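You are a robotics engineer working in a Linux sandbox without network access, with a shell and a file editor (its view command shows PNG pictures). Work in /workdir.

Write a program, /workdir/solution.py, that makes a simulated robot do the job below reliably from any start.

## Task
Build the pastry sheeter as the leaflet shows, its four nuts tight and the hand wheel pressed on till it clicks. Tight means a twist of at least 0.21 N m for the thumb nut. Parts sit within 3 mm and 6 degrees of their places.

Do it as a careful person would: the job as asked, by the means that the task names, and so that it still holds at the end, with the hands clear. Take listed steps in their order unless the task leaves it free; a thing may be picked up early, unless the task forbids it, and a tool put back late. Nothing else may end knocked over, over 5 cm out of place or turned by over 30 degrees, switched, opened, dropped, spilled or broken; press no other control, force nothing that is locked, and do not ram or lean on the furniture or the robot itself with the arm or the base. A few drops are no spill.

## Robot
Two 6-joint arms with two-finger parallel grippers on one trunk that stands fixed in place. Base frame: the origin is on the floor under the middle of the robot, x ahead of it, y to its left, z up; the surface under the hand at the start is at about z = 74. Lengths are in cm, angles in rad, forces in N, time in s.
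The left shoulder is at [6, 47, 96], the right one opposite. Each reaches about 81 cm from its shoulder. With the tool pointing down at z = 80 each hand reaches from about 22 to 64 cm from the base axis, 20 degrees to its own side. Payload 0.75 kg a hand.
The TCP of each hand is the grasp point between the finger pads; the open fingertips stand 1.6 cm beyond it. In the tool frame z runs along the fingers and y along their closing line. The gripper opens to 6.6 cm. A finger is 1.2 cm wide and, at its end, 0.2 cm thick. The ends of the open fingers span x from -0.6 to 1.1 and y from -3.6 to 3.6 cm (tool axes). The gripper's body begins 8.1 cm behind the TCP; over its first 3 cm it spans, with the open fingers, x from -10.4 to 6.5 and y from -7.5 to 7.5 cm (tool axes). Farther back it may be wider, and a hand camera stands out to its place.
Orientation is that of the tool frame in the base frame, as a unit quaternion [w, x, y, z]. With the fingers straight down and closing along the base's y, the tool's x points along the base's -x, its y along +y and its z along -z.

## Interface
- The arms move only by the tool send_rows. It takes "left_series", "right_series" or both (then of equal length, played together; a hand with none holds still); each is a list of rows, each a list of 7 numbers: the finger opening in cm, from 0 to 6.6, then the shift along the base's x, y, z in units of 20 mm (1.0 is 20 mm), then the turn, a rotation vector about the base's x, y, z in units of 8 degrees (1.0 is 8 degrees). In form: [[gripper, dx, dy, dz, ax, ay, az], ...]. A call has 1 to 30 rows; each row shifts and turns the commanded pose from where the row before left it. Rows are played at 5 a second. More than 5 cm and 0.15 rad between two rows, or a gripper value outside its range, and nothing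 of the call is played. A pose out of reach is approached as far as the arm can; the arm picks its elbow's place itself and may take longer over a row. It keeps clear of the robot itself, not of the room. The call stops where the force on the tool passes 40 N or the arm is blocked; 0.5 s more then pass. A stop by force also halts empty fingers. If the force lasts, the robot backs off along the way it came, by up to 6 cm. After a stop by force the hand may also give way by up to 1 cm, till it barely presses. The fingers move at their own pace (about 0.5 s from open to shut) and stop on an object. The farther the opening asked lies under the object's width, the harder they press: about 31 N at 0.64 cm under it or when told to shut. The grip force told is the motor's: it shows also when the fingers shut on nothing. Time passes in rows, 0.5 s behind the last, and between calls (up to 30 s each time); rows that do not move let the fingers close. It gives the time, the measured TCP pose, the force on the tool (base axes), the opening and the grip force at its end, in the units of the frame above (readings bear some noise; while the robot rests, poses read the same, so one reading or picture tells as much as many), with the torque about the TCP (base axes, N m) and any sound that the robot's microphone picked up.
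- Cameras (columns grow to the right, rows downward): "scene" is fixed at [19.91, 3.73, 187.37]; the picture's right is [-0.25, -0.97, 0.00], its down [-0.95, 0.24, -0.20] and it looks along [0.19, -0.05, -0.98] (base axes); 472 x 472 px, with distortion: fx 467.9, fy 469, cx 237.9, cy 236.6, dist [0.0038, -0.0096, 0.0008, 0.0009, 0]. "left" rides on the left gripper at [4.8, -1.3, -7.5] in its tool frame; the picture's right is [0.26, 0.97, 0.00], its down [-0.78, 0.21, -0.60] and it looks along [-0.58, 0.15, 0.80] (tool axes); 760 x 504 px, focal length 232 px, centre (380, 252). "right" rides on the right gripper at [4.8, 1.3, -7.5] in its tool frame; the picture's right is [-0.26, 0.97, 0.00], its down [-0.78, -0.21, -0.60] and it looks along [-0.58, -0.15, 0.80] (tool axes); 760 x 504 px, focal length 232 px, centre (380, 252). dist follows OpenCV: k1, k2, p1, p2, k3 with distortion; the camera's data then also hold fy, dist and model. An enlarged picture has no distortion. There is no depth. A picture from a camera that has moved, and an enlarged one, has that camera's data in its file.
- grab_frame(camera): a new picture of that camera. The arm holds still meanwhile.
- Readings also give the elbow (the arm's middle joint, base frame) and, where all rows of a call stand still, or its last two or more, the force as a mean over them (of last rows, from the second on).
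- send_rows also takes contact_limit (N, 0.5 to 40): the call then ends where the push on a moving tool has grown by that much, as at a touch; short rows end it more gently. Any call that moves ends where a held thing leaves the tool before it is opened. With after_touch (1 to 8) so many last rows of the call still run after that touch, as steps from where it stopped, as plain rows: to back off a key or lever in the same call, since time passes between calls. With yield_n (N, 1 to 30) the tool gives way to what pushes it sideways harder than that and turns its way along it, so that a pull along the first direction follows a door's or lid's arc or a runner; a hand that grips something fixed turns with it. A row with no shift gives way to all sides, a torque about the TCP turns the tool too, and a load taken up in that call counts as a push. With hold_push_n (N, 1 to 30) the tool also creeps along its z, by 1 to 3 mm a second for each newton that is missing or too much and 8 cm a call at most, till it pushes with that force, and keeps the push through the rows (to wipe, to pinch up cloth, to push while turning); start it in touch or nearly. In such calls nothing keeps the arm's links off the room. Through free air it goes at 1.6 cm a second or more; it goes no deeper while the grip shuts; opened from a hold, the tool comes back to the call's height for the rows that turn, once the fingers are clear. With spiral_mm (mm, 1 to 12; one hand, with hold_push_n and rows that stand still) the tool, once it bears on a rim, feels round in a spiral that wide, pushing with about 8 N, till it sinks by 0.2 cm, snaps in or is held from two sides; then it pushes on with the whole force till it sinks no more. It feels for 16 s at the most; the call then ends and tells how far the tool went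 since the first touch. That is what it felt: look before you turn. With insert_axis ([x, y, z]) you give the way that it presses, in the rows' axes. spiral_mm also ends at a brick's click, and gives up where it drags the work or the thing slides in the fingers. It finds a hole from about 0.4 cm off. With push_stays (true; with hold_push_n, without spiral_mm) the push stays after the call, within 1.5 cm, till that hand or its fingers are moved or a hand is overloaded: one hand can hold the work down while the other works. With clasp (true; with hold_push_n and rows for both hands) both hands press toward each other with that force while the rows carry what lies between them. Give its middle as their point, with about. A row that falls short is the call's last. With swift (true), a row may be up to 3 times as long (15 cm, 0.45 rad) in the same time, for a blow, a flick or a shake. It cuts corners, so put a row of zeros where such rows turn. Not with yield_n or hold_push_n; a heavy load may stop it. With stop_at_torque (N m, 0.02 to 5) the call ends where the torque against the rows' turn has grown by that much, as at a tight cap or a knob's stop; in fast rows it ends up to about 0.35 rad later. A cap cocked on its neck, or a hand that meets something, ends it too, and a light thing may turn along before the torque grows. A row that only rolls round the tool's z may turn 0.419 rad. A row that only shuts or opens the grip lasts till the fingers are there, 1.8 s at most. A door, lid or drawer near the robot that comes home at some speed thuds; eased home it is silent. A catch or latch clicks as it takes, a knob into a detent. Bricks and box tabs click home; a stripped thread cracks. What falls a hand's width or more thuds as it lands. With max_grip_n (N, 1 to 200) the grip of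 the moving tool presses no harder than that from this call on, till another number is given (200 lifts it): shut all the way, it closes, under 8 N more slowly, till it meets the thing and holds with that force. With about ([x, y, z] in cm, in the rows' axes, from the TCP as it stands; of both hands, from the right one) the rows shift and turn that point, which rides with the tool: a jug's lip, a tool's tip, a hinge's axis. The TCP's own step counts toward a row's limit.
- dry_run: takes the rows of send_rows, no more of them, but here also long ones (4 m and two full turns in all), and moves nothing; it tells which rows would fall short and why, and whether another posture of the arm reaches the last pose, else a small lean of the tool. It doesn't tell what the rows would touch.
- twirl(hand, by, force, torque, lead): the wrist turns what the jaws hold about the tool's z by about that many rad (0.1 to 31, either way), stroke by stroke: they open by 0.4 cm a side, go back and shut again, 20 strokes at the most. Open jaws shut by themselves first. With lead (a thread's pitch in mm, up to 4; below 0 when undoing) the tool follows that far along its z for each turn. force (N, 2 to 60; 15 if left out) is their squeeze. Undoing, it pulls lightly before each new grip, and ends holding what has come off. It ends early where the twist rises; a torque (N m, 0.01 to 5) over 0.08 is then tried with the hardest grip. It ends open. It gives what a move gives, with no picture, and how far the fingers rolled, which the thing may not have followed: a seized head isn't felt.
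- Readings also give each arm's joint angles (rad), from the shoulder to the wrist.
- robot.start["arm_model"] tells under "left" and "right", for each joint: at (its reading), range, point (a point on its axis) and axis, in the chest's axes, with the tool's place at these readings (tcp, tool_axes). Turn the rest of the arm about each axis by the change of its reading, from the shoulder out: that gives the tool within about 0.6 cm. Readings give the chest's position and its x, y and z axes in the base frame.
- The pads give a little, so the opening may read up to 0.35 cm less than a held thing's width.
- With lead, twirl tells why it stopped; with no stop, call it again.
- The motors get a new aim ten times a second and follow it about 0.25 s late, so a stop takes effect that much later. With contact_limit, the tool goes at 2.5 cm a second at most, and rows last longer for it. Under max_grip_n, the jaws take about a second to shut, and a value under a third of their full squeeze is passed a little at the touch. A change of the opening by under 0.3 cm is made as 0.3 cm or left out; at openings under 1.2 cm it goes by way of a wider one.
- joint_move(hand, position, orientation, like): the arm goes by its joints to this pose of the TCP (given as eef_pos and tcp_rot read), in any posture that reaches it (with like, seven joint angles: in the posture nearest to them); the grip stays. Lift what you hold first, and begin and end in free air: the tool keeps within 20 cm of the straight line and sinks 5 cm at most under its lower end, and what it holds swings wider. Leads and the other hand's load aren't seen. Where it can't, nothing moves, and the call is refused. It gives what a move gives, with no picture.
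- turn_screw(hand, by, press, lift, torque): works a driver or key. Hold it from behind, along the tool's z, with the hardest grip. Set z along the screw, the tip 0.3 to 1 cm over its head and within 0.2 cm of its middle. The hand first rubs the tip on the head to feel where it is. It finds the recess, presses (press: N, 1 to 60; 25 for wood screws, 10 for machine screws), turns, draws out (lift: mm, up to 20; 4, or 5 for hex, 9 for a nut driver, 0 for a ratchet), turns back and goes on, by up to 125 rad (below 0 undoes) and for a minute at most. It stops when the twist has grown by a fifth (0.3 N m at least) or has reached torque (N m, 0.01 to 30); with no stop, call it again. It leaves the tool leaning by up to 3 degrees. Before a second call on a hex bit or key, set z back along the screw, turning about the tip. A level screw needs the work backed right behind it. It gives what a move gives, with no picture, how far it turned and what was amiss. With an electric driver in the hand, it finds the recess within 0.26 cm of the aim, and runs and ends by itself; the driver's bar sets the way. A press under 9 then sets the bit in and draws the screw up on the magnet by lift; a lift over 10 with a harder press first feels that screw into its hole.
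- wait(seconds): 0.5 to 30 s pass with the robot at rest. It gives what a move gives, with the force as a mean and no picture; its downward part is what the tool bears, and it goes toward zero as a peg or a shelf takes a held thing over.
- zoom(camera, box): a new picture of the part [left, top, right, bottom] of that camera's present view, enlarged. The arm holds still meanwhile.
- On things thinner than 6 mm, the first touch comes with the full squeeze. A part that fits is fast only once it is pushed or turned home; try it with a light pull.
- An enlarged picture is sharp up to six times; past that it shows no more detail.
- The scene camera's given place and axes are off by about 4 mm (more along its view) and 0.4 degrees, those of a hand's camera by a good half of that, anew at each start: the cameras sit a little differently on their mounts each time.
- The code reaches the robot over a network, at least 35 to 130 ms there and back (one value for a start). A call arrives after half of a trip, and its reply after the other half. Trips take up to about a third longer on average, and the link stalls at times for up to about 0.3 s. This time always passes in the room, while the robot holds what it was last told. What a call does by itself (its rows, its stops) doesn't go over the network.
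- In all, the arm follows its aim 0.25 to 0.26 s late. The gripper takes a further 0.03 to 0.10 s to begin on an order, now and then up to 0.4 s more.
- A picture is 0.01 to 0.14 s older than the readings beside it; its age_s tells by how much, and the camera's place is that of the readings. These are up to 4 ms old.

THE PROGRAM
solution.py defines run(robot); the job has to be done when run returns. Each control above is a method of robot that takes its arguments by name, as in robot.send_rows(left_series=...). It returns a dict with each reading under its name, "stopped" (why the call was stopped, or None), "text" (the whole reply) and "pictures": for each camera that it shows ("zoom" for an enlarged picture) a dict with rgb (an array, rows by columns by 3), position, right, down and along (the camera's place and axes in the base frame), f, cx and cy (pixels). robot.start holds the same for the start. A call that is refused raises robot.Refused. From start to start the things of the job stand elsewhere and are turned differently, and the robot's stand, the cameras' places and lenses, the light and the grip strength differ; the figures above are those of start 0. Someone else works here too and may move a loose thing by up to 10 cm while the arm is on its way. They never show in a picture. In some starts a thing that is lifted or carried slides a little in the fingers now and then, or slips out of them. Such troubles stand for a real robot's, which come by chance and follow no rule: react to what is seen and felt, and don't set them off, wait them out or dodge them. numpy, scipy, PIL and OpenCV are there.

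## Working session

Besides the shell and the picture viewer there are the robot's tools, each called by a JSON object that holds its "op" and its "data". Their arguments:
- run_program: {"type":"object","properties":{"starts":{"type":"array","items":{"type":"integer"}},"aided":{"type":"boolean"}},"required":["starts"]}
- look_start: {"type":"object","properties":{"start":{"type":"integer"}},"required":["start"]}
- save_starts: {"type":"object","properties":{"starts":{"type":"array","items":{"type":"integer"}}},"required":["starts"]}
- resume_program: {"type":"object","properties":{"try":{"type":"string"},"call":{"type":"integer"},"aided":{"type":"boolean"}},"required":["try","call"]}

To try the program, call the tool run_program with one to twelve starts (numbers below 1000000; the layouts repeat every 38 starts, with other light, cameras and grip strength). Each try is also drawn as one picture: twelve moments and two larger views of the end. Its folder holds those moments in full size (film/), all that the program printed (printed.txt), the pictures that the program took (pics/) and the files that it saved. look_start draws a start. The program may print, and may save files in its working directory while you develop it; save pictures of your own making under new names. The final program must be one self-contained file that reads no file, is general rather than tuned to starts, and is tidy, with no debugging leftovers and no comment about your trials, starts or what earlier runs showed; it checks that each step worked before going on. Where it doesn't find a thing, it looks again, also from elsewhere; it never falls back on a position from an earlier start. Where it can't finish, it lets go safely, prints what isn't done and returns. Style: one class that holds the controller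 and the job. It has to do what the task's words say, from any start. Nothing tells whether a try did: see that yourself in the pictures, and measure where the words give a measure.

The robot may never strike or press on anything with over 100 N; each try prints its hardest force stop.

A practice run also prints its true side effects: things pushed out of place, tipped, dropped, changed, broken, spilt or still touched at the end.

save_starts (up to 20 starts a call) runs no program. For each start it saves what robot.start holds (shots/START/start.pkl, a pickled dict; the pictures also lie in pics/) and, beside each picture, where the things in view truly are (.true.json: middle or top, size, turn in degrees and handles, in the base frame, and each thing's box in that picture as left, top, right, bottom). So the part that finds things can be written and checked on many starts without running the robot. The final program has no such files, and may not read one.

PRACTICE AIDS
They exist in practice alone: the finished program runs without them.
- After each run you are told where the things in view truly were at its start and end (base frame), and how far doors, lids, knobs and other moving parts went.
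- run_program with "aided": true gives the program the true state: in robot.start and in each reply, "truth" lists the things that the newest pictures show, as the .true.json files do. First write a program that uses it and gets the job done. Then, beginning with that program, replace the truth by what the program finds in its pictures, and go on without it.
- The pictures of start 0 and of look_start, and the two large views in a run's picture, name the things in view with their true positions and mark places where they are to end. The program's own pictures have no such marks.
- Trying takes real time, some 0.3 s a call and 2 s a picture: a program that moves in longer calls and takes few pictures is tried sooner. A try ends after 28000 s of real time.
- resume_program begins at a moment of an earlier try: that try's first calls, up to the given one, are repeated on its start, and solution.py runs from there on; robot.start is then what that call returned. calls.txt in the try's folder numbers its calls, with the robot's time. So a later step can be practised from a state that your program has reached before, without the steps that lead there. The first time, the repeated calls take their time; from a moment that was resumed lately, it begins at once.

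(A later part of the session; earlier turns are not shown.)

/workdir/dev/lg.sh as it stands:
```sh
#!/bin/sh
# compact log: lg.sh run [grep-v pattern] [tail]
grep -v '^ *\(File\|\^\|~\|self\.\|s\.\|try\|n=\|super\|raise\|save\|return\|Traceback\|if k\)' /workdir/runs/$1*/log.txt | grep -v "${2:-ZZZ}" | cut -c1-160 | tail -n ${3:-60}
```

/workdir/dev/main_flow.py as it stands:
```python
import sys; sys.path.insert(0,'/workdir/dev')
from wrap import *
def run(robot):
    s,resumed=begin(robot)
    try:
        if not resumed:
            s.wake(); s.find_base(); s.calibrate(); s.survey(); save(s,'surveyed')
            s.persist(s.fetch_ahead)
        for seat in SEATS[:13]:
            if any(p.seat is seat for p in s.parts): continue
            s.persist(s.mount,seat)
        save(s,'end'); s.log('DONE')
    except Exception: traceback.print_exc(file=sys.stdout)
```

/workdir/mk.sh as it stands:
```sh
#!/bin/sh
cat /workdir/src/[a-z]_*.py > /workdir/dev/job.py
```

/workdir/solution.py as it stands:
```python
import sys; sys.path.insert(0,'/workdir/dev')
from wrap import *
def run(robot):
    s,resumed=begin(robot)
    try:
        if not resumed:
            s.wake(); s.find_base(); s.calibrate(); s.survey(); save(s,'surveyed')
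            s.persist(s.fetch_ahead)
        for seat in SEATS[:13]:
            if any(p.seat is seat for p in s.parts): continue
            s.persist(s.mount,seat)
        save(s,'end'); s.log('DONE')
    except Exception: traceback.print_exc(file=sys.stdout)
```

```bash
cd /workdir && cat src/g_choosing.py src/h_job.py
```

```text
    # ------------------------------------------------------------ choosing

    def seat_site(self, seat):
        way = self.base[:3, :3] @ seat.way
        return site(self.base @ seat.poses, self.world(), LEAVING, seat.entry, seat.fall, way)

    def free_spots(self, part, stance):
        """Poses in which a kind of part would have room on the bare table."""
        free = self.bare.copy()
        for shape, pose in self.standing():
            free[footprint(shape, pose)] = False
        room = CELL * cv2.distanceTransform(np.pad(free, 1).astype(np.uint8), cv2.DIST_L2, 5)[1:-1, 1:-1]
        spots = np.array([shift(x, y, TABLE) for x, y in GROUND[::8, ::8][room[::8, ::8] > 1.5]]).reshape(-1, 1, 4, 4)
        poses = (spots @ turn(2, np.arange(0, 360, 30)) @ stance).reshape(-1, 4, 4)
        return poses[room[cell_of(carry(poses, part.shape.dots))].min(1) > 0.7]

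    def holds(self, part, world):
        """The hands and grasps that may take a part, each with its site (None for the grasp that holds it now)."""
        holder = self.holder(part)
        if holder:
            return [(part, holder, holder.grasp, None)]
        place = site(part.pose @ part.kind.alike, world, TAKING)
        rescues = part.kind.rescues if part.kind.name in self.fallen else []
        return [(part, hand, grasp, place) for hand in self.hands for grasp in part.kind.grasps + rescues]

    def machine_before(self, seat):
        """The machine as it will stand when a seat is to be filled."""
        earlier = SEATS[:[other is seat for other in SEATS].index(True)]
        return join(moved(BASE.shape, self.base), *(moved(s.kind.shape, self.base @ s.pose) for s in earlier))

    def plan(self, parts, seat, ahead=False):
        """The best way to bring one of the parts to its seat: a pick, and a meeting if one grasp will not do.

        With ahead, the seat's turn has not come, and the part is only to be laid ready for it.
        """
        goal, world, spots = self.seat_site(seat), self.world(), self.free_spots(seat.kind, np.eye(4))
        picks = [hold for part in parts for hold in self.holds(part, world)]
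        pick_costs = np.array([rough_pick(*pick) for pick in picks])
        if ahead:
            goal.world = self.machine_before(seat)
            world = join(world, goal.world)

        def detour(grasp):
            """What it costs if the next grasp only stands a fallen part up."""
            return 3 * RELAY if grasp.square is None and not grasp.final else HOPELESS

        def direct(*pick):
            plan = exact_pick(*pick)
            plan.cost += approach(plan.hand, plan.grasp, goal).cost if plan.cost < HOPELESS else 0
            return plan

        def relayed(pick, taker, take):
            plan = exact_pick(*pick)
            plan.cost += RELAY + take.cost + min(approach(taker, take, goal).cost, detour(plan.grasp))
            if plan.cost < HOPELESS:
                both = seat.kind, plan.hand, plan.grasp, taker, take, world
                plan.meeting = meeting_on_table(*both, spots) if take.sink or not seat.kind.stand else None
                if not (plan.meeting or ahead or take.sink or taker is plan.hand):
                    plan.meeting = meeting_in_air(*both)
                plan.cost += plan.meeting.cost / 2 if plan.meeting else HOPELESS
            return plan

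        rough = [site_strain(hand, grasp, goal).min() if grasp.final and not ahead else HOPELESS
                 for _, hand, grasp, _ in picks]
        best = cheapest(picks, pick_costs + rough, direct)
        takes = [(hand, grasp) for hand in self.hands for grasp in seat.kind.grasps if grasp.final]
        rough = (pick_costs[:, None] + [RELAY + take.cost for _, take in takes]
                 + np.minimum.outer([detour(pick[2]) for pick in picks], [site_strain(*take, goal).min() for take in takes]))
        pairs = np.argwhere(rough < (best.cost - 1 if best else HOPELESS))
        other = cheapest([(picks[i], *takes[j]) for i, j in pairs], rough[tuple(pairs.T)], relayed, 6)
        return min((plan for plan in (best, other) if plan), key=lambda plan: plan.cost, default=None)

    def pick_cost(self, part, world):
        picks = self.holds(part, world)
        best = cheapest(picks, [rough_pick(*pick) for pick in picks], exact_pick)
        return best.cost if best else HOPELESS

    # ------------------------------------------------------------ handling a part

    def make_room(self, hand):
        for other in self.hands:
            if other is not hand and not other.part:
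                self.park(other)

    def lose(self, part, why):
        """Forget a part that is not where it should be."""
        self.misses.append((part.kind.name, part.pose[:2, 3]))
        self.forget(part)
        raise RuntimeError(f"the {part.kind.name} {why}")

    def sight(self, hand, part, span):
        """Measure a part that rests, or that the other hand holds, from close by."""
        view, shape = self.close_view(hand, part, span + 0.7), part.kind.shape
        if self.holder(part):
            found = locate(view, shape, part.pose[None], span, doubt(2, 0.4))
            if found.score < 0.3:
                raise RuntimeError(f"the {part.kind.name} is not to be seen in the other hand")
        else:
            headings = (0,) if span < 2 else range(0, 360, 12) if part.kind is WHEEL else (0, -6, 6)
            found = make_out(view, part.kind, part.pose, span) if part.unsure else locate(
                view, shape, poses_round(part.pose, headings), span, doubt((0.5, 0.5, 10), (2, 2, 0.15)))
            if found.score < 0.4:
                self.lose(part, "is not where it was")
        part.pose, part.unsure, part.doubt = found.pose, False, 0.0

    def grips(self, hand, grasp):
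        return abs(self.width(hand) - grasp.width) < (0.6 if grasp.square is None else 1.6) and self.width(hand) > 0.5

    def feel(self, hand):
        """Measure how the part lies in the fingers."""
        part, grasp = hand.part, hand.grasp
        if not self.grips(hand, grasp):
            raise RuntimeError(f"the {part.kind.name} is not in the fingers")
        part.pose = self.tool(hand) @ inverse(grasp.pose)
        for span, tilts in ((0.9, [0, -7, 7]), (2.5, range(-35, 36, 7))):
            view = self.close_view(hand, part, span + 0.6)
            if grasp.square is None:
                poses = view.tool @ shift(*PAD) @ turn(1, tilts) @ shift(*-PAD) @ inverse(grasp.pose)
                prior = doubt((0.8, 6, 0.8), (0.6, 0.1, 0.6), view.tool)
            else:
                poses, prior = view.tool @ inverse(np.array([grasp.pose, grasp.square])), doubt(10, 0.6)
            found = locate(view, part.kind.shape, poses, span, prior, view.tool[:3, ::2].T)
            if found.score > (0.45 if span < 1 else 0.3):
                hand.grasp = Record(**{**vars(grasp), "pose": inverse(found.pose) @ view.tool, "cost": 0.0})
                part.pose = found.pose
                return
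        raise RuntimeError(f"the {part.kind.name} lies oddly in the fingers")

    def pick(self, hand, part, pose, grasp):
        """Take a part from where it rests, or from the other hand; pose is the one that the grasp refers to.

        If the part lies otherwise than was thought, it is left for a new choice of grasp.
        """
        part.pose, giver = pose, self.holder(part)
        way = -(pose @ grasp.pose)[:3, 2] if giver else UP
        self.make_room(hand)
        self.set_jaws(hand, spread_for(grasp, 1.2))
        self.travel(hand, lifted(pose @ grasp.pose, 5.0, way))
        hand.way_out = way
        self.sight(hand, part, 1.0 if giver else 3.0)
        if not giver and (np.array(apart(pose, part.pose)) > (1.5, 8)).any():
            return
        self.slide(hand, lifted(part.pose @ grasp.pose, 2.6, way), learn=True)
        self.sight(hand, part, 0.6)
        tool = part.pose @ grasp.pose
        self.settle(hand, lifted(tool, 2.0, way), 0.12, way)
        self.slide(hand, lifted(tool, 0.5, way))
        if apart(self.tool(hand), tool)[0] > 1.1:
            raise RuntimeError(f"the fingers do not get round the {part.kind.name}")
        self.settle(hand, tool, 0.1, way)
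        if grasp.sink:
            self.slide(hand, lifted(tool, -grasp.sink))
        self.set_jaws(hand, 0.0)
        if not self.grips(hand, grasp):
            self.set_jaws(hand, spread_for(grasp, 1.2))
            if not giver:
                self.fallen.add(part.kind.name)
                self.lose(part, "was not between the fingers")
            raise RuntimeError(f"the fingers missed the {part.kind.name}")
        hand.part, hand.grasp = part, Record(**{**vars(grasp), "pose": inverse(part.pose) @ self.tool(hand)})
        hand.way_out = UP
        if giver:
            self.let_go(giver, -self.tool(giver)[:3, 2], 5.0, 1.2)
        else:
            self.slide(hand, lifted(self.tool(hand), 3.0), 1.5)
        self.feel(hand)

    def let_go(self, hand, way, rise, slack):
        tool, grasp = self.tool(hand), hand.grasp
        hand.part = hand.grasp = None
        self.set_jaws(hand, spread_for(grasp, slack))
        self.slide(hand, lifted(tool, rise, way), 1.5)

    def set_down(self, hand, spot, measure=True):
        """Put the held part on the table."""
        self.make_room(hand)
        part, pose = hand.part, spot.pose
        self.travel(hand, lifted(pose @ hand.grasp.pose, 3.0))
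        if measure:
            self.feel(hand)
        tool = lifted(pose @ hand.grasp.pose, max(spot.fall - 0.3, 0))
        self.slide(hand, lifted(tool, 0.6), learn=measure)
        self.slide(hand, lifted(tool, 0.05))
        part.pose, part.unsure = pose, not measure or hand.grasp.square is not None
        self.let_go(hand, UP, 4.0, 0.6)

    def put_away(self, hand):
        """Put the held part on the nearest free spot, in whichever stance suits the grasp."""
        held = hand.part.kind
        stance = min(held.stances[bool(held.stand):], key=lambda stance: (stance @ hand.grasp.pose)[2, 2])
        poses = self.free_spots(held, stance)
        costs = strain(hand, poses @ hand.grasp.pose) + length(poses[:, :3, 3] - self.tool(hand)[:3, 3], axis=1) / 10
        way = approach(hand, hand.grasp, site(poses[np.argsort(costs)[:40:5]], self.world(), LEAVING, fall=1.5))
        if way.pose is None:
            raise RuntimeError(f"there is no room for the {held.name}")
        self.fallen.add(held.name)
        self.set_down(hand, way, measure=False)

    def hand_over(self, hand, meeting):
        self.make_room(hand)
        self.travel(hand, meeting.pose @ hand.grasp.pose)
        self.feel(hand)
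        self.pick(meeting.taker, hand.part, hand.part.pose @ meeting.turn, meeting.take)

    # ------------------------------------------------------------ mounting a part

    def line_up(self, hand, seat):
        """Bring the held part to just before its seat; returns the tool's pose for the part seated, and the fall."""
        self.make_room(hand)
        place = self.seat_site(seat)
        way = approach(hand, hand.grasp, place)
        local = inverse(self.base) @ way.pose
        self.travel(hand, lifted(way.pose @ hand.grasp.pose, seat.entry + 1.5, place.way))
        hand.way_out = place.way
        for _ in range(3):
            base = self.sight_base(hand, 0.3, doubt((0.05, 0.05, 0.06), 0.025))
            if base.score < 0.2:
                raise RuntimeError("the base is not where it was")
            self.feel(hand)
            tool = base.pose @ local @ hand.grasp.pose
            error = step_between(self.tool(hand), tool)
            self.slide(hand, lifted(tool, seat.entry + 0.8, place.way), learn=True)
            if length(np.cross(error[3:], place.way)) < 0.4 and length(error[:3]) < 0.04:
                break
        self.settle(hand, lifted(tool, seat.entry + 0.25, place.way), way=place.way)
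        return tool, way.fall

    def height_over(self, hand, tool):
        return (self.tool(hand) - tool)[:3, 3] @ hand.way_out

    def lower(self, hand, tool, entry, end):
        """Move the held part along its pins to a height over its seat, feeling for the holes where it bears."""
        searches = 0
        while self.height_over(hand, tool) > end + 0.2:
            height = self.height_over(hand, tool)
            goal = max(height - (0.9 if height > entry - 2 else 2.5), end - 0.1)
            self.slide(hand, lifted(tool, goal, hand.way_out), 0.6)
            if self.height_over(hand, tool) > goal + 0.3:
                if searches == 3:
                    raise RuntimeError(f"the {hand.part.kind.name} does not go on")
                self.seek(hand, hand.way_out)
                searches += 1

    def insert(self, hand, seat):
        """Lower the held part over its pins, and let go."""
        part = hand.part
        tool, fall = self.line_up(hand, seat)
        self.lower(hand, tool, seat.entry, fall)
        part.pose, part.seat = self.base @ seat.pose, seat
        self.let_go(hand, UP, max(4.0, seat.entry + 1 - self.height_over(hand, tool)), 0.6)
        self.check_seated(hand, part)

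    def check_seated(self, hand, part):
        """A part that stayed above its seat counts as loose again, where it is."""
        heights = np.arange(0, part.seat.entry + 0.5, 0.5)
        poses = lifted(part.pose, heights, self.base[:3, :3] @ part.seat.way)
        view = self.aimed_at(self.hand_view(hand, carry(poses[[0, -1]], part.kind.shape.corners).reshape(-1, 3)), part)
        found = locate(view, part.kind.shape, poses, 0.3, doubt(3, 0.4))
        if found.score < 0.3:
            self.fallen.add(part.kind.name)
            self.lose(part, "is not on its seat")
        if found.pose[2, 3] - part.pose[2, 3] > 0.25 or (np.array(apart(found.pose, part.pose)) > (0.45, 5)).any():
            part.pose, part.seat = found.pose, None

    def mount(self, seat):
        """Bring a part to its seat, by way of another grasp if need be."""
        for _ in range(10):
            if any(part.seat is seat for part in self.parts):
                return
            held = [hand.part for hand in self.hands if hand.part]
            if not held and not any(part.kind is seat.kind for part in self.loose()):
                self.sweep(seat.kind)
            parts = held or [part for part in self.loose() if part.kind is seat.kind]
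            plan = self.plan(parts, seat) if parts and parts[0].kind is seat.kind else None
            if plan is None and held:
                self.put_away(self.holder(held[0]))
            elif plan is None:
                raise RuntimeError(f"no {seat.kind.name} is within reach")
            elif not held:
                self.pick(plan.hand, plan.part, plan.pose, plan.grasp)
            elif plan.meeting and plan.meeting.taker:
                self.hand_over(plan.hand, plan.meeting)
            elif plan.meeting:
                self.set_down(plan.hand, plan.meeting)
            else:
                self.insert(plan.hand, seat)
        raise RuntimeError(f"the {seat.kind.name} does not get to its place")

    def fetch_ahead(self):
        """Bring nearer the parts that the growing machine would put out of reach."""
        for part in self.loose():
            seat = [seat for seat in SEATS if seat.kind is part.kind][-1]
            if part.kind.stand or self.pick_cost(part, self.machine_before(seat)) <= self.pick_cost(part, self.world()) + 4:
                continue
            for _ in range(4):
                plan = self.plan([part], seat, ahead=True)
                if plan and self.holder(part):
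                    self.set_down(plan.hand, plan.meeting)
                    break
                if plan:
                    self.pick(plan.hand, part, plan.pose, plan.grasp)
            if self.holder(part):
                self.put_away(self.holder(part))

    # ------------------------------------------------------------ the job

    def recover(self):
        """Draw the hands back, take stock of what they hold, and look at everything again."""
        for hand in self.hands:
            if hand.part and self.width(hand) < 0.5:
                self.fallen.add(hand.part.kind.name)
                self.forget(hand.part)
                hand.part = hand.grasp = None
        for hand in sorted(self.hands, key=lambda hand: bool(hand.part)):
            if self.tool(hand)[2, 3] < 98:
                self.slide(hand, lifted(self.tool(hand), 4.0, hand.way_out))
            hand.way_out = UP
        for hand in self.hands:
            try:
                if hand.part:
                    self.feel(hand)
            except RuntimeError:
                self.put_away(hand)
        self.survey()
        self.measure_base()

    def persist(self, step, *arguments):
        """Do a step, and try again after each trouble."""
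        for attempt in range(7):
            try:
                if attempt:
                    self.recover()
                return step(*arguments)
            except RuntimeError as trouble:
                reason = trouble
                print("trouble:", reason)
        raise RuntimeError(reason)
```

```bash
cd /workdir && ./mk.sh && cp dev/main_flow.py solution.py && rm -f dev/resume.txt && cat dev/tplan.py && timeout 500 python dev/tplan.py 15 | cut -c1-200
```

```text
import sys,pickle,time,json,glob; sys.path.insert(0,'/workdir/dev')
from job import *
def load(s):
    import os
    f=f'/tmp/lay{s}.pkl'
    if not os.path.exists(f):
        S=load0(s); pickle.dump((S.base,S.bare,[(KINDS.index(p.kind) if 0 else [k.name for k in KINDS].index(p.kind.name),p.pose) for p in S.parts]),open(f,'wb'))
    S=Sheeter(Record(start=pickle.load(open(f'/workdir/shots/{s}/start.pkl','rb')))); S.base,S.bare,P=pickle.load(open(f,'rb'))
    S.parts=[Record(kind=KINDS[k],pose=T,seat=None,doubt=0.0,unsure=False) for k,T in P]; S.stands=[(p.kind.stand,p.pose) for p in S.parts if p.kind.stand]
    return S
def load0(s):
    st=pickle.load(open(f'/workdir/shots/{s}/start.pkl','rb')); S=Sheeter(Record(start=st))
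    tr=json.load(open(f'/workdir/shots/{s}/pics/000_scene.true.json'))['things']
    key={'black':BLACK,'red ':RED,'white':WHITE,'long-':LONG_ROLLER,'short':SHORT_ROLLER,'bed':BED,'guide':GUIDE,'bridge':BRIDGE,'nut':NUT,'wheel':WHEEL}
    S.base=shift(*tr[0]['centre'][:2],74)@turn(2,tr[0]['yaw'])
    for t in tr[1:]:
        k=next((v for n,v in key.items() if n in t['name']),None)
        if k is None: continue
        yaw=t['yaw']+(90 if k.name.endswith(('block','guide','roller')) else 0)
        T=shift(*t['centre'][:2],74)@k.stances[0]@turn(2,yaw)
        S.parts.append(Record(kind=k,pose=T,seat=None,doubt=0.0,unsure=False))
        if k.stand: S.stands.append((k.stand,T))
    p=st['pictures']['scene']; v=make_view(cv2.resize(p['rgb'],None,fx=3,fy=3),p['f']*3,(p['cx']*3,p['cy']*3),camera_pose(p))
    for f in glob.glob(f'/workdir/runs/0*_start{s}/scene.pkl')[-1:]: v=make_view(*pickle.load(open(f,'rb')))
    table,S.bare=counter_top(v)
    if not any(q.kind is WHEEL for q in S.parts):
        F=find(v,WHEEL,shift(0,0,74),1,table,np.ones(S.bare.shape,bool))
        if F and F[0].score>.4: S.parts.append(Record(kind=WHEEL,pose=upright(F[0].pose,74),seat=None,doubt=0.0,unsure=False))
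    F=find(v,BASE,shift(0,0,74),1,table,np.ones(S.bare.shape,bool)); E=shift(*(S.base-F[0].pose)[:2,3],0) if F else np.eye(4); v.pose=E@v.pose
    for q in S.parts:
        if q.kind is WHEEL: q.pose=E@q.pose
    free=np.ones(S.bare.shape,bool)
    for sh,T in S.standing(): free[cv2.dilate(footprint(sh,T).astype(np.uint8),np.ones((9,9)))>0]=False
    n=4-sum(q.kind is NUT for q in S.parts); table,_=counter_top(v)
    for f in find(v,NUT,shift(0,0,74),n,table,free):
        if f.score>.42: S.parts.append(Record(kind=NUT,pose=upright(f.pose,74),seat=None,doubt=0.0,unsure=False))
    S.map_table(v); return S
def desc(g):
    z=g.pose[:3,2]; return '%+.1f/%+.0f%s'%(carry(g.pose,PAD[None])[0,0],np.degrees(np.arcsin(z[0] if abs(z[1])<.01 else np.hypot(*z[:2]))),'*' if g.width==5.4 else '')
if __name__=='__main__':
  for s in map(int,sys.argv[1:]):
    S=load(s); out=[]; t0=time.time()
    for seat in SEATS:
        parts=[p for p in S.parts if p.kind is seat.kind and p.seat is None]
        if not parts: continue
        t=time.time(); P=S.plan(parts,seat)
        if P is None: out.append(seat.kind.name.split()[-1][:3].upper()+':NONE'); P=Record(part=parts[0])
        else:
            m=P.meeting; h,g=(m.taker,m.take) if m and m.taker else (P.hand,P.grasp); a=approach(h,g,S.seat_site(seat))
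            if P.cost>7 or a.fall>2.5: out.append('%s %.0f %s%s%s%s'%(seat.kind.name[:2]+seat.kind.name.split()[-1][:2],P.cost,P.hand.side[0],desc(P.grasp),(' >%s%s%s'%('A' if m.taker else 'T',h.side[0],desc(g)) if m else ''),' f%.1f'%a.fall if a.fall else ''))
        P.part.pose=S.base@seat.pose; P.part.seat=seat
    print(s,'%.0fs'%(time.time()-t0),' | '.join(out),flush=True)
15 11s dobe 9 l+0.0/+30 | blbl 12 r+0.0/+0 >Tr+0.0/+0 | loro 8 l+0.0/+30 f3.0 | whbl 10 r+0.0/-10 >Tr+0.0/-10 | hawh 11 r+0.0/-40
```

{"op": "run_program", "data": {"starts": [19,14,15]}}

```text
start 19: the program ran to its end; ended at 1095 s after 749 calls; force stops 3, the hardest at 40 N; side effects: sh bridge is still touched; picture: runs/023_start19/film.png
truly, at the start (base frame, cm): sheeter base middle [42.0, -2.5, 81.1], turned -90.0 degrees; black bearing block middle [26.8, -15.0, 76.1], turned -61.0 degrees; black bearing block middle [28.0, -40.4, 76.1], turned -9.0 degrees; red bearing block middle [27.9, -23.6, 76.2], turned -54.0 degrees; red bearing block middle [27.5, -31.0, 76.2], turned -109.0 degrees; white bearing block middle [56.5, -18.9, 75.2], turned -176.0 degrees; white bearing block middle [36.7, -40.8, 75.2], turned -23.0 degrees; long-axle roller middle [28.0, 26.9, 77.0], turned 178.0 degrees; short-axle roller middle [35.6, 28.1, 77.0], turned 178.0 degrees; steel dough bed middle [44.5, 23.5, 75.4], turned -78.0 degrees; yellow dough guide middle [46.5, -39.1, 74.9], turned -61.0 degrees; steel dough bed middle [53.4, 25.3, 75.4], turned -78.0 degrees; yellow dough guide middle [50.0, -23.5, 74.9], turned 179.0 degrees; bridge plate middle [39.3, -25.0, 75.5], turned 90.0 degrees; thumb nut middle [42.2, 12.2, 74.7], turned 115.0 degrees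; thumb nut middle [26.7, 11.3, 74.7], turned -45.0 degrees
truly, at the end (base frame, cm): sheeter base middle [42.0, -2.5, 81.1], turned -90.0 degrees; black bearing block middle [42.0, 6.4, 77.5], turned -90.0 degrees; red bearing block middle [42.0, 6.3, 81.8], turned -90.0 degrees; red bearing block middle [42.0, -11.3, 81.8], turned 89.0 degrees; white bearing block middle [42.0, 6.3, 85.2], turned 90.0 degrees; long-axle roller middle [42.0, -3.9, 79.6], turned 0.0 degrees; short-axle roller middle [42.0, -2.6, 84.0], turned 180.0 degrees; steel dough bed middle [36.6, -2.6, 81.2], turned 90.0 degrees; yellow dough guide middle [36.4, -8.5, 82.4], turned -89.0 degrees; steel dough bed middle [47.5, -2.4, 81.2], turned -90.0 degrees; yellow dough guide middle [36.6, 3.5, 82.4], turned -90.0 degrees; bridge plate middle [41.9, -2.4, 91.1], turned 89.0 degrees; thumb nut middle [42.2, 12.2, 74.7], turned 115.0 degrees; thumb nut middle [26.7, 11.3, 74.7], turned -45.0 degrees; thumb nut middle [28.0, -1.0, 74.7], turned 37.0 degrees; thumb nut middle [25.6, -1.1, 75.5], turned 85.0 degrees

start 14: the program ran to its end; ended at 938 s after 632 calls; force stops 1, the hardest at 40 N; side effects: sh bridge is still touched; picture: runs/023_start14/film.png
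truly, at the start (base frame, cm): sheeter base middle [41.5, 3.1, 81.1], turned -87.0 degrees; black bearing block middle [26.4, -12.0, 76.1], turned -66.0 degrees; black bearing block middle [28.5, -17.5, 76.1], turned -90.0 degrees; red bearing block middle [26.7, -22.4, 76.2], turned -79.0 degrees; red bearing block middle [28.5, -27.5, 76.2], turned -90.0 degrees; white bearing block middle [28.4, -32.6, 75.2], turned -93.0 degrees; white bearing block middle [29.5, -37.1, 75.2], turned -93.0 degrees; long-axle roller middle [27.3, 32.3, 77.0], turned -176.0 degrees; short-axle roller middle [34.8, 34.3, 77.0], turned -176.0 degrees; steel dough bed middle [44.9, 33.5, 75.4], turned -92.0 degrees; yellow dough guide middle [49.2, -15.3, 74.9], turned 15.0 degrees; steel dough bed middle [53.9, 33.3, 75.4], turned -92.0 degrees; yellow dough guide middle [53.2, -12.9, 74.9], turned -177.0 degrees; bridge plate middle [40.7, -21.7, 75.5], turned -92.0 degrees; thumb nut middle [28.0, 11.9, 74.7], turned 152.0 degrees; thumb nut middle [52.7, 18.0, 74.7], turned -82.0 degrees
truly, at the end (base frame, cm): sheeter base middle [41.5, 3.1, 81.1], turned -87.0 degrees; black bearing block middle [41.9, -5.7, 77.5], turned -87.0 degrees; black bearing block middle [41.1, 12.0, 77.5], turned -87.0 degrees; red bearing block middle [41.0, 11.9, 81.8], turned 93.0 degrees; white bearing block middle [41.0, 12.0, 85.2], turned 93.0 degrees; long-axle roller middle [41.5, 1.5, 79.6], turned 3.0 degrees; short-axle roller middle [41.4, 3.2, 84.0], turned 3.0 degrees; steel dough bed middle [36.1, 2.8, 81.2], turned 93.0 degrees; yellow dough guide middle [36.2, -3.1, 82.4], turned -87.0 degrees; steel dough bed middle [47.0, 3.4, 81.2], turned -87.0 degrees; yellow dough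 guide middle [35.7, 8.8, 82.4], turned -87.0 degrees; bridge plate middle [41.0, 2.7, 90.9], turned -84.0 degrees; thumb nut middle [28.0, 11.9, 74.7], turned 152.0 degrees; thumb nut middle [52.7, 18.0, 74.7], turned -82.0 degrees; thumb nut middle [56.8, 8.4, 74.7], turned 124.0 degrees; thumb nut middle [28.0, -1.4, 74.7], turned -102.0 degrees

start 15: the program ran to its end; ended at 263 s after 191 calls; force stops 0; side effects: none; picture: runs/023_start15/film.png
truly, at the start (base frame, cm): sheeter base middle [46.1, -0.3, 81.1], turned -87.0 degrees; black bearing block middle [28.7, -13.5, 76.1], turned -93.0 degrees; black bearing block middle [27.2, -18.1, 76.1], turned -91.0 degrees; red bearing block middle [28.2, -23.4, 76.2], turned -87.0 degrees; red bearing block middle [25.8, -28.0, 76.2], turned -82.0 degrees; white bearing block middle [26.4, -32.6, 75.2], turned -88.0 degrees; white bearing block middle [28.5, -36.9, 75.2], turned -88.0 degrees; long-axle roller middle [28.2, 28.7, 77.0], turned -180.0 degrees; short-axle roller middle [35.8, 30.2, 77.0], turned -180.0 degrees; steel dough bed middle [44.7, 23.7, 75.4], turned -93.0 degrees; yellow dough guide middle [56.9, -27.1, 74.9], turned 143.0 degrees; steel dough bed middle [53.7, 23.3, 75.4], turned -93.0 degrees; yellow dough guide middle [52.4, -19.7, 74.9], turned 32.0 degrees; bridge plate middle [39.9, -26.3, 75.5], turned -84.0 degrees; thumb nut middle [24.1, 5.8, 74.7], turned -102.0 degrees; thumb nut middle [29.2, -8.3, 74.7], turned -150.0 degrees
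truly, at the end (base frame, cm): sheeter base middle [46.1, -0.3, 81.1], turned -87.0 degrees; black bearing block middle [28.7, -13.5, 76.1], turned -93.0 degrees; black bearing block middle [27.2, -18.1, 76.1], turned -91.0 degrees; red bearing block middle [28.2, -23.4, 76.2], turned -87.0 degrees; red bearing block middle [25.8, -28.0, 76.2], turned -82.0 degrees; white bearing block middle [26.4, -32.6, 75.2], turned -88.0 degrees; white bearing block middle [28.5, -36.9, 75.2], turned -88.0 degrees; long-axle roller middle [28.2, 28.7, 77.0], turned -180.0 degrees; short-axle roller middle [35.8, 30.2, 77.0], turned -180.0 degrees; steel dough bed middle [51.6, 0.0, 81.2], turned -87.0 degrees; steel dough bed middle [55.9, 10.9, 75.2], turned -75.0 degrees; yellow dough guide middle [52.4, -19.7, 74.9], turned 32.0 degrees; bridge plate middle [39.9, -26.3, 75.5], turned -84.0 degrees; thumb nut middle [24.1, 5.8, 74.7], turned -102.0 degrees; thumb nut middle [29.2, -8.3, 74.7], turned -150.0 degrees; thumb nut middle [32.3, 6.9, 74.7], turned -145.0 degrees
```

```bash
cd /workdir && dev/lg.sh 023_start19 'sight\|feel\|slide\|settle\|shut' 90; echo; dev/lg.sh 023_start14 'sight\|feel\|slide\|settle\|shut' 70; echo; dev/lg.sh 023_start15 'sight_base\|slide\|settle' 70
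```

```text
    214 measure_base base sc 0.66 n 631 mm[-0.7  0.3  0.2] deg[ 0.1 -0.2 -0. ]
214 t324 plan dough guide 0s cost 2.0 right +0.0/+10 
trouble: the fingers do not get round the dough guide
224 t344 RECOVER [6.43, 2.56]
235 t353 survey brpl(39,-25) loro(28,29)?2 shro(35,28)?2 hawh(66,-36) rebl(28,-24) rebl(28,-31) blbl(27,-15) blbl(28,-41) whbl(57,-19) whbl(37,-41) dogu(46,-39)
    237 measure_base base sc 0.65 n 603 mm[-0.4  0.5  0.3] deg[ 0.2 -0.1 -0. ]
237 t360 plan dough guide 0s cost 2.6 right +1.5/-0 
255 t381 plan dough guide 0s cost 1.4 right +1.5/-1 
    267 check_seated dough gui sc 0.84 n 108 mm[ 1.  -0.5 -1.2] deg[-1.1 -1.3  1.6]
267 t394 plan dough guide 0s cost 3.9 right +0.0/+10* 
280 t412 plan dough guide 0s cost 1.9 right -0.0/+10* 
    294 check_seated dough gui sc 0.85 n 135 mm[1.8 0.9 0.6] deg[0.  0.5 0.4]
294 t434 plan black block 1s cost 4.3 right +0.0/-10 
310 t454 plan black block 0s cost 3.3 right -0.0/-10 
   STOP 329 send_rows stopped in row 2 (right hand): the force on the tool passed its limit at 40 N (the readings are from
    329 SEEK [-0.1 -0.1 -1.8] [ 0.1 -0.9  0.2]
    332 check_seated black blo sc 0.66 n 173 mm[-0.3  0.3  0.3] deg[-0.   0.1 -0.1]
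332 t494 plan black block 0s cost 12.1 right +0.0/-0 via [23. -7. 74.] table
348 t512 plan black block 0s cost 9.6 right -0.2/-0 via [25. -5. 74.] table
356 t522 plan black block 1s cost 5.2 left +0.0/-10 
377 t548 plan black block 0s cost 5.0 left +0.2/-10 
   STOP 391 send_rows stopped in row 2 (left hand): the force on the tool passed its limit at 40 N (the readings are from 
    391 SEEK [  2.1  -1.2 -13.2] [ 1.8  0.3 -0.1]
    394 check_seated black blo sc 0.49 n 123 mm[ 0.3  2.5 -0.8] deg[2.4 1.  0.3]
394 t587 plan long-axle roller 6s cost 9.4 left +0.0/+20 
409 t611 plan long-axle roller 0s cost 5.7 left +0.2/+20 
    422 check_seated long-axle sc 0.55 n 196 mm[-0.7 -0.9  0.6] deg[ 0.  -1.1  0.3]
422 t628 plan red block 0s cost 1.4 right +0.0/+10 
438 t650 plan red block 0s cost 0.5 right -0.1/+10 
    450 SEEK [ -1.5  -0.6 -74. ] [ 0.3 -1.3 -1. ]
    453 check_seated red block sc 0.80 n 124 mm[0.4 0.4 1.6] deg[ 0.4 -1.8 -1.6]
453 t683 plan red block 0s cost 6.8 right +0.0/+0 via [23. -7. 74.] table
468 t701 plan red block 0s cost 5.8 right +0.1/+0 via [25. -5. 74.] table
476 t711 plan red block 0s cost 1.8 left +0.0/+10 
489 t729 plan red block 0s cost 0.6 left -0.0/+10 
    507 check_seated red block sc 0.62 n 141 mm[1.6 0.2 1.4] deg[-0.1 -2.2 -0.1]
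507 t752 plan short-axle roller 0s cost 3.1 left +0.0/-10 
521 t772 plan short-axle roller 0s cost 0.8 left -0.0/-9 
    535 check_seated short-axl sc 0.56 n 161 mm[ 0.4 -0.5 -0.1] deg[-0.  -0.8 -0.4]
535 t791 plan white block 1s cost 2.9 right -3.2/-0 
548 t813 plan white block 0s cost 0.9 right -3.2/+1 
    563 check_seated white blo sc 0.82 n 137 mm[-1.   0.  -0.1] deg[-0.2  0.7 -0.5]
563 t835 plan white block 1s cost 16.3 right +0.0/+14~ via [25.  4. 74.] table
578 t858 plan white block 0s cost 9.9 right +0.1/+0~ via [23. -7. 74.] table
586 t873 plan white block 0s cost 3.7 left +3.2/-10 
    591 make_out white blo sc 0.80 n 190 mm[ 5.7  1.5 -2.3] deg[-0.5 -0.2 -1.6]
    591 make_out white blo sc 0.61 n 202 mm[-4.9 -7.7  0.3] deg[-0.5 -1.5  1.7]
    591 make_out white blo sc 0.57 n 190 mm[ 4.2 -0.1 -0.4] deg[-0.5  1.5  0.8]
    591 make_out white blo sc 0.72 n 207 mm[ 5.6 -1.7  2.3] deg[-0.5  0.3  1.6]
605 t895 plan white block 0s cost 0.7 left +3.2/-10 
    623 check_seated white blo sc 0.65 n 161 mm[-0.3  0.4  0.1] deg[0.8 0.1 0.4]
623 t918 plan bridge plate 0s cost 2.4 right -1.2/+10 
637 t938 plan bridge plate 0s cost 0.5 right -1.2/+10 
trouble: the base is not where it was
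641 t946 RECOVER [2.62, 1.57]
653 t954 survey brpl(42,-3) hawh(66,-36) thnu(42,12) thnu(28,-1) thnu(27,11) thnu(26,-1)?1
    655 measure_base base sc 0.56 n 59 mm[-1.  -4.8 -0.1] deg[-0.1  0.   2.9]
655 t962 MOVEBASE mm[-1.  -4.8 -0.1] deg[-0.1  0.   2.9]
655 t962 plan bridge plate 0s cost 0.5 right -1.2/+13 
trouble: the base is not where it was
659 t972 RECOVER [2.62, 1.57]
671 t979 survey brpl(42,-3) hawh(66,-36) thnu(42,12) thnu(28,-1) thnu(27,11) thnu(26,-1)?1
    673 measure_base base sc 0.59 n 48 mm[ 0.5 -3.2 -1.4] deg[-0.1  0.2  1.6]
673 t986 MOVEBASE mm[ 0.5 -3.2 -1.4] deg[-0.1  0.2  1.6]
673 t986 plan bridge plate 0s cost 0.5 right -1.2/+13 
trouble: the base is not where it was
677 t996 RECOVER [2.62, 1.57]
689 t1004 survey brpl(41,-3) hawh(66,-36) thnu(42,12) thnu(28,-1) thnu(27,11) thnu(26,-1)?1
    691 measure_base base sc 0.52 n 81 mm[-0.2  4.3 -0. ] deg[ 0.3  0.1 -1.8]
691 t1011 MOVEBASE mm[-0.2  4.3 -0. ] deg[ 0.3  0.1 -1.8]
691 t1011 plan bridge plate 0s cost 0.5 right -1.2/+13 
trouble: the base is not where it was
695 t1021 RECOVER [2.62, 1.57]
707 t1029 survey brpl(42,-3) hawh(66,-36) thnu(42,12) thnu(28,-1) thnu(27,11) thnu(26,-1)?1
    709 measure_base base sc 0.57 n 68 mm[ 0.4  0.2 -0.1] deg[ 0.3  0.  -0.2]
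709 t1036 plan bridge plate 0s cost 0.5 right -1.1/+13 
trouble: the base is not where it was
713 t1046 RECOVER [2.62, 1.57]
725 t1054 survey brpl(41,-3) hawh(66,-36) thnu(42,12) thnu(28,-1) thnu(27,11) thnu(26,-1)?1
    727 measure_base base sc 0.65 n 69 mm[ 1.4  4.1 -0.6] deg[ 0.  -0.1 -3. ]
727 t1061 MOVEBASE mm[ 1.4  4.1 -0.6] deg[ 0.  -0.1 -3. ]
727 t1061 plan bridge plate 0s cost 0.5 right -1.1/+13 
trouble: the base is not where it was
731 t1071 RECOVER [2.62, 1.57]
743 t1078 survey brpl(42,-3) hawh(66,-36) thnu(42,12) thnu(28,-1) thnu(27,11) thnu(26,-1)?1
    745 measure_base base sc 0.53 n 36 mm[-3.6 -0.9 -0.8] deg[ 0.   0.1 -0.7]
745 t1085 MOVEBASE mm[-3.6 -0.9 -0.8] deg[ 0.   0.1 -0.7]
745 t1085 plan bridge plate 0s cost 0.5 right -1.1/+13 
trouble: the base is not where it was
RuntimeError: the base is not where it was

    266 SEEK [-0.6  1.4 -3.6] [-0.9 -1.  -0.5]
    269 check_seated black blo sc 0.74 n 172 mm[ 0.6 -0.8  0.4] deg[-0.5 -0.   0.1]
269 t406 plan long-axle roller 2s cost 6.2 left +0.0/+10 
284 t429 plan long-axle roller 0s cost 5.3 left +0.0/+10 
    299 check_seated long-axle sc 0.71 n 175 mm[ 0.3 -0.  -0. ] deg[-0.  -0.8  0.1]
299 t449 plan red block 0s cost 1.8 right +0.0/+10 
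313 t468 plan red block 0s cost 0.9 right +0.0/+10 
   STOP 328 send_rows stopped in row 2 (right hand): it sank and bears again, or is held from two sides; the commanded pos
    328 SEEK [-0.9  0.8 -7.5] [-0.1 -0.1  0.2]
   STOP 330 send_rows stopped in row 2 (right hand): it sank and bears again, or is held from two sides; the commanded pos
    330 SEEK [ -0.4   0.2 -22.6] [-0.2  0.6 -0.1]
    332 SEEK [  0.   -0.5 -17.4] [ 1.3 -3.9 -0.2]
    335 check_seated red block sc 0.65 n 121 mm[1.5 0.1 0.9] deg[ 0.2 -1.8 -0.4]
335 t522 plan red block 0s cost 6.3 right +0.0/-0 via [25. -4. 74.] table
349 t537 plan red block 0s cost 5.4 right -0.1/-0 via [27. -4. 74.] table
358 t552 plan red block 0s cost 1.4 left +0.0/+10 
375 t574 plan red block 0s cost 0.5 left -0.1/+10 
    392 check_seated red block sc 0.71 n 212 mm[-0.4 -0.3  0.1] deg[0.5 0.1 0. ]
392 t596 plan short-axle roller 0s cost 0.7 left +0.0/-10 
404 t610 plan short-axle roller 0s cost 0.3 left -0.2/-10 
    416 SEEK [ -2.1   1.1 -10.5] [-0.9 -2.6 -0.7]
    419 check_seated short-axl sc 0.68 n 165 mm[-0.5 -1.4 -0.1] deg[ 0.  -0.6 -0.1]
419 t646 plan white block 1s cost 3.3 right +3.2/-20 
432 t664 plan white block 0s cost 1.5 right +3.2/-20 
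    450 check_seated white blo sc 0.78 n 138 mm[-0.7  0.1  1.1] deg[0.6 1.7 0.3]
450 t688 plan white block 0s cost 9.6 right +0.0/+0 via [25.  1. 74.] table
463 t702 plan white block 0s cost 8.7 right +0.0/-0 via [25.  1. 74.] table
472 t719 plan white block 0s cost 2.7 left +3.2/-10 
492 t746 plan white block 0s cost 0.6 left +3.1/-10 
    507 check_seated white blo sc 0.81 n 149 mm[-0.7  0.8  0.2] deg[0.3 0.  0.1]
507 t764 plan bridge plate 0s cost 4.5 right +0.0/-30 
520 t783 plan bridge plate 0s cost 1.2 right +0.0/-30 
trouble: the base is not where it was
524 t790 RECOVER [2.62, 1.56]
536 t798 survey brpl(42,3) hawh(53,-34) thnu(29,12) thnu(29,-1) thnu(54,18) thnu(58,9)
    538 measure_base base sc 0.60 n 50 mm[-1.4 -6.7  0.5] deg[-0.  -0.   3.3]
538 t805 MOVEBASE mm[-1.4 -6.7  0.5] deg[-0.  -0.   3.3]
538 t805 plan bridge plate 0s cost 1.2 right +0.0/-30 
trouble: the base is not where it was
542 t815 RECOVER [2.62, 1.56]
554 t823 survey brpl(42,3) hawh(53,-34) thnu(29,12) thnu(29,-1) thnu(54,18) thnu(58,9)
    556 measure_base base sc 0.54 n 61 mm[-0.  -3.3 -0.3] deg[0.1 0.  3.4]
556 t830 MOVEBASE mm[-0.  -3.3 -0.3] deg[0.1 0.  3.4]
556 t830 plan bridge plate 0s cost 1.4 right +0.0/-30 
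trouble: the base is not where it was
560 t840 RECOVER [2.62, 1.56]
572 t847 survey brpl(42,3) hawh(53,-34) thnu(29,12) thnu(29,-1) thnu(54,18) thnu(58,9)
    574 measure_base base sc 0.48 n 62 mm[-0.9 -3.2 -0.5] deg[0.1 0.1 2.1]
574 t855 MOVEBASE mm[-0.9 -3.2 -0.5] deg[0.1 0.1 2.1]
574 t855 plan bridge plate 0s cost 1.5 right +0.0/-30 
trouble: the base is not where it was
578 t864 RECOVER [2.62, 1.56]
590 t872 survey brpl(41,3) hawh(53,-34) thnu(29,12) thnu(29,-1) thnu(54,18) thnu(58,9)
    592 measure_base base sc 0.44 n 82 mm[ 1.4  5.5 -0.2] deg[ 0.1  0.  -3.6]
592 t879 MOVEBASE mm[ 1.4  5.5 -0.2] deg[ 0.1  0.  -3.6]
592 t879 plan bridge plate 0s cost 1.3 right +0.0/-30 
trouble: the base is not where it was
596 t889 RECOVER [2.62, 1.56]
608 t897 survey brpl(42,3) hawh(53,-34) thnu(29,12) thnu(29,-1) thnu(54,18) thnu(58,9)
    610 measure_base base sc 0.60 n 54 mm[-0.2  1.  -0.2] deg[-0.   0.  -0.8]
610 t904 MOVEBASE mm[-0.2  1.  -0.2] deg[-0.   0.  -0.8]
610 t904 plan bridge plate 0s cost 1.3 right +0.0/-30 
trouble: the base is not where it was
614 t914 RECOVER [2.62, 1.56]
626 t921 survey brpl(42,3) hawh(53,-34) thnu(29,12) thnu(29,-1) thnu(54,18) thnu(58,9)
    628 measure_base base sc 0.63 n 64 mm[ 1.8  1.8 -0.6] deg[-0.1  0.1 -1.4]
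628 t928 MOVEBASE mm[ 1.8  1.8 -0.6] deg[-0.1  0.1 -1.4]
628 t928 plan bridge plate 0s cost 1.2 right +0.0/-30 
trouble: the base is not where it was
RuntimeError: the base is not where it was

49 t83 calib base [45.94 -0.51] yaw -86.8 misfit [1.5 0.6 0.5 1.1 1.4 0.7 1.  0.9 1.8 0.6] scene [-0.2  -0.08]
    left [ 0.65 -0.36  0.36 -2.82 -0.4  -2.51] mm[2.  3.8 0.6] deg[-0.  -0.3 -0.3]
    right [-0.84 -0.36  0.83  1.39  0.45 -0.06] mm[-0.4 -3.7 -4.9] deg[-0.2  0.2  0.2]
58 t83 survey brpl(40,-27) dobe(45,23) dobe(54,23) loro(28,30) shro(36,30) hawh(68,-16) rebl(28,-24) rebl(26,-28) blbl(27,-19) blbl(29,-14) whbl(29,-37) whbl(27
58 t83 plan dough bed 1s cost 8.7 left +0.0/+30 
    60 sight dough bed sc 0.77 n 208 mm[ 1.1 -0.   1.4] deg[ 0.2  0.  -0.4]
    62 sight dough bed sc 0.75 n 208 mm[-0.2 -0.1 -0. ] deg[ 0.2  0.  -0. ]
    67 shut 5.71
    69 feel dough bed sc 0.75 n 192 mm[0.1 0.4 0.2] deg[-0.1  0.2  0.1]
69 t113 plan dough bed 0s cost 3.6 left -0.0/+30 
   STOP 71 send_rows stopped in row 6 (left hand): the held thing left the tool; the commanded pose is now the measured o
trouble: stopped in row 6 (left hand): the held thing left the tool; the commanded pose is now the measured one
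71 t118 RECOVER [0.0, 6.6]
82 t125 survey brpl(40,-27) dobe(45,23) loro(28,30) shro(36,30) hawh(68,-16) rebl(28,-24) rebl(26,-28) blbl(27,-19) blbl(29,-14) whbl(29,-37) whbl(27,-33) dogu(
    84 measure_base base sc 0.50 n 1147 mm[-0.6  0.8 -0. ] deg[ 0.1  0.1 -0.1]
84 t134 plan dough bed 1s cost 8.7 left +0.0/-30 
    88 sight dough bed sc 0.79 n 208 mm[ 0.6 -0.4  0.5] deg[-0.3  0.   0.9]
    90 sight dough bed sc 0.75 n 208 mm[ 0.2 -0.2  0.5] deg[-0.2 -0.1  0.1]
    99 shut 5.71
    101 feel dough bed sc 0.75 n 190 mm[ 0.2 -1.4  0.2] deg[-0.  -0.3  0.6]
101 t160 plan dough bed 0s cost 3.7 left -0.0/-30 
    106 feel dough bed sc 0.73 n 191 mm[ 0.3  0.1 -0.1] deg[0.3 0.4 0.1]
    113 check_seated dough bed sc 0.82 n 208 mm[1.3 0.2 1.5] deg[ 0.6 -0.4  0.2]
113 t176 plan dough bed 0s None
trouble: no dough bed is within reach
113 t176 RECOVER [6.4, 6.6]
124 t185 survey brpl(40,-27) loro(28,30) shro(36,30) hawh(68,-16) rebl(28,-24) rebl(26,-28) blbl(27,-19) blbl(29,-14) whbl(29,-37) whbl(27,-33) dogu(52,-20) dog
    126 measure_base base sc 0.49 n 916 mm[-0.5  0.7 -0.2] deg[ 0.   0.1 -0.1]
126 t193 plan dough bed 0s None
trouble: no dough bed is within reach
126 t193 RECOVER [6.4, 6.6]
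137 t199 survey brpl(40,-27) loro(28,30) shro(36,30) hawh(68,-16) rebl(28,-24) rebl(26,-28) blbl(27,-19) blbl(29,-14) whbl(29,-37) whbl(27,-33) dogu(52,-20) dog
    139 measure_base base sc 0.49 n 903 mm[-0.2  0.2 -0.2] deg[ 0.1  0.  -0. ]
139 t207 plan dough bed 0s None
trouble: no dough bed is within reach
139 t207 RECOVER [6.4, 6.6]
150 t213 survey brpl(40,-27) loro(28,30) shro(36,30) hawh(68,-16) rebl(28,-24) rebl(26,-28) blbl(27,-19) blbl(29,-14) whbl(29,-37) whbl(27,-33) dogu(52,-20) dog
    152 measure_base base sc 0.49 n 926 mm[-0.2 -0.   0. ] deg[-0.  0. -0.]
152 t221 plan dough bed 0s None
trouble: no dough bed is within reach
152 t221 RECOVER [6.4, 6.6]
163 t227 survey brpl(40,-27) loro(28,30) shro(36,30) hawh(68,-16) rebl(28,-24) rebl(26,-28) blbl(27,-19) blbl(29,-14) whbl(29,-37) whbl(27,-33) dogu(52,-20) dog
    165 measure_base base sc 0.48 n 932 mm[-0.4 -0.1 -0.1] deg[-0.  0.  0.]
165 t235 plan dough bed 0s None
trouble: no dough bed is within reach
165 t235 RECOVER [6.4, 6.6]
176 t241 survey brpl(40,-27) loro(28,30) shro(36,30) hawh(68,-16) rebl(28,-24) rebl(26,-28) blbl(27,-19) blbl(29,-14) whbl(29,-37) whbl(27,-33) dogu(52,-20) dog
    178 measure_base base sc 0.50 n 916 mm[-0.4 -0.1 -0.1] deg[-0.1  0.1 -0. ]
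178 t249 plan dough bed 0s None
trouble: no dough bed is within reach
178 t249 RECOVER [6.4, 6.6]
189 t255 survey brpl(40,-27) loro(28,30) shro(36,30) hawh(68,-16) rebl(28,-24) rebl(26,-28) blbl(27,-19) blbl(29,-14) whbl(29,-37) whbl(27,-33) dogu(52,-20) dog
    191 measure_base base sc 0.50 n 916 mm[-0.6  0.7 -0.3] deg[ 0.   0.1 -0.1]
191 t263 plan dough bed 0s None
trouble: no dough bed is within reach
RuntimeError: no dough bed is within reach
```

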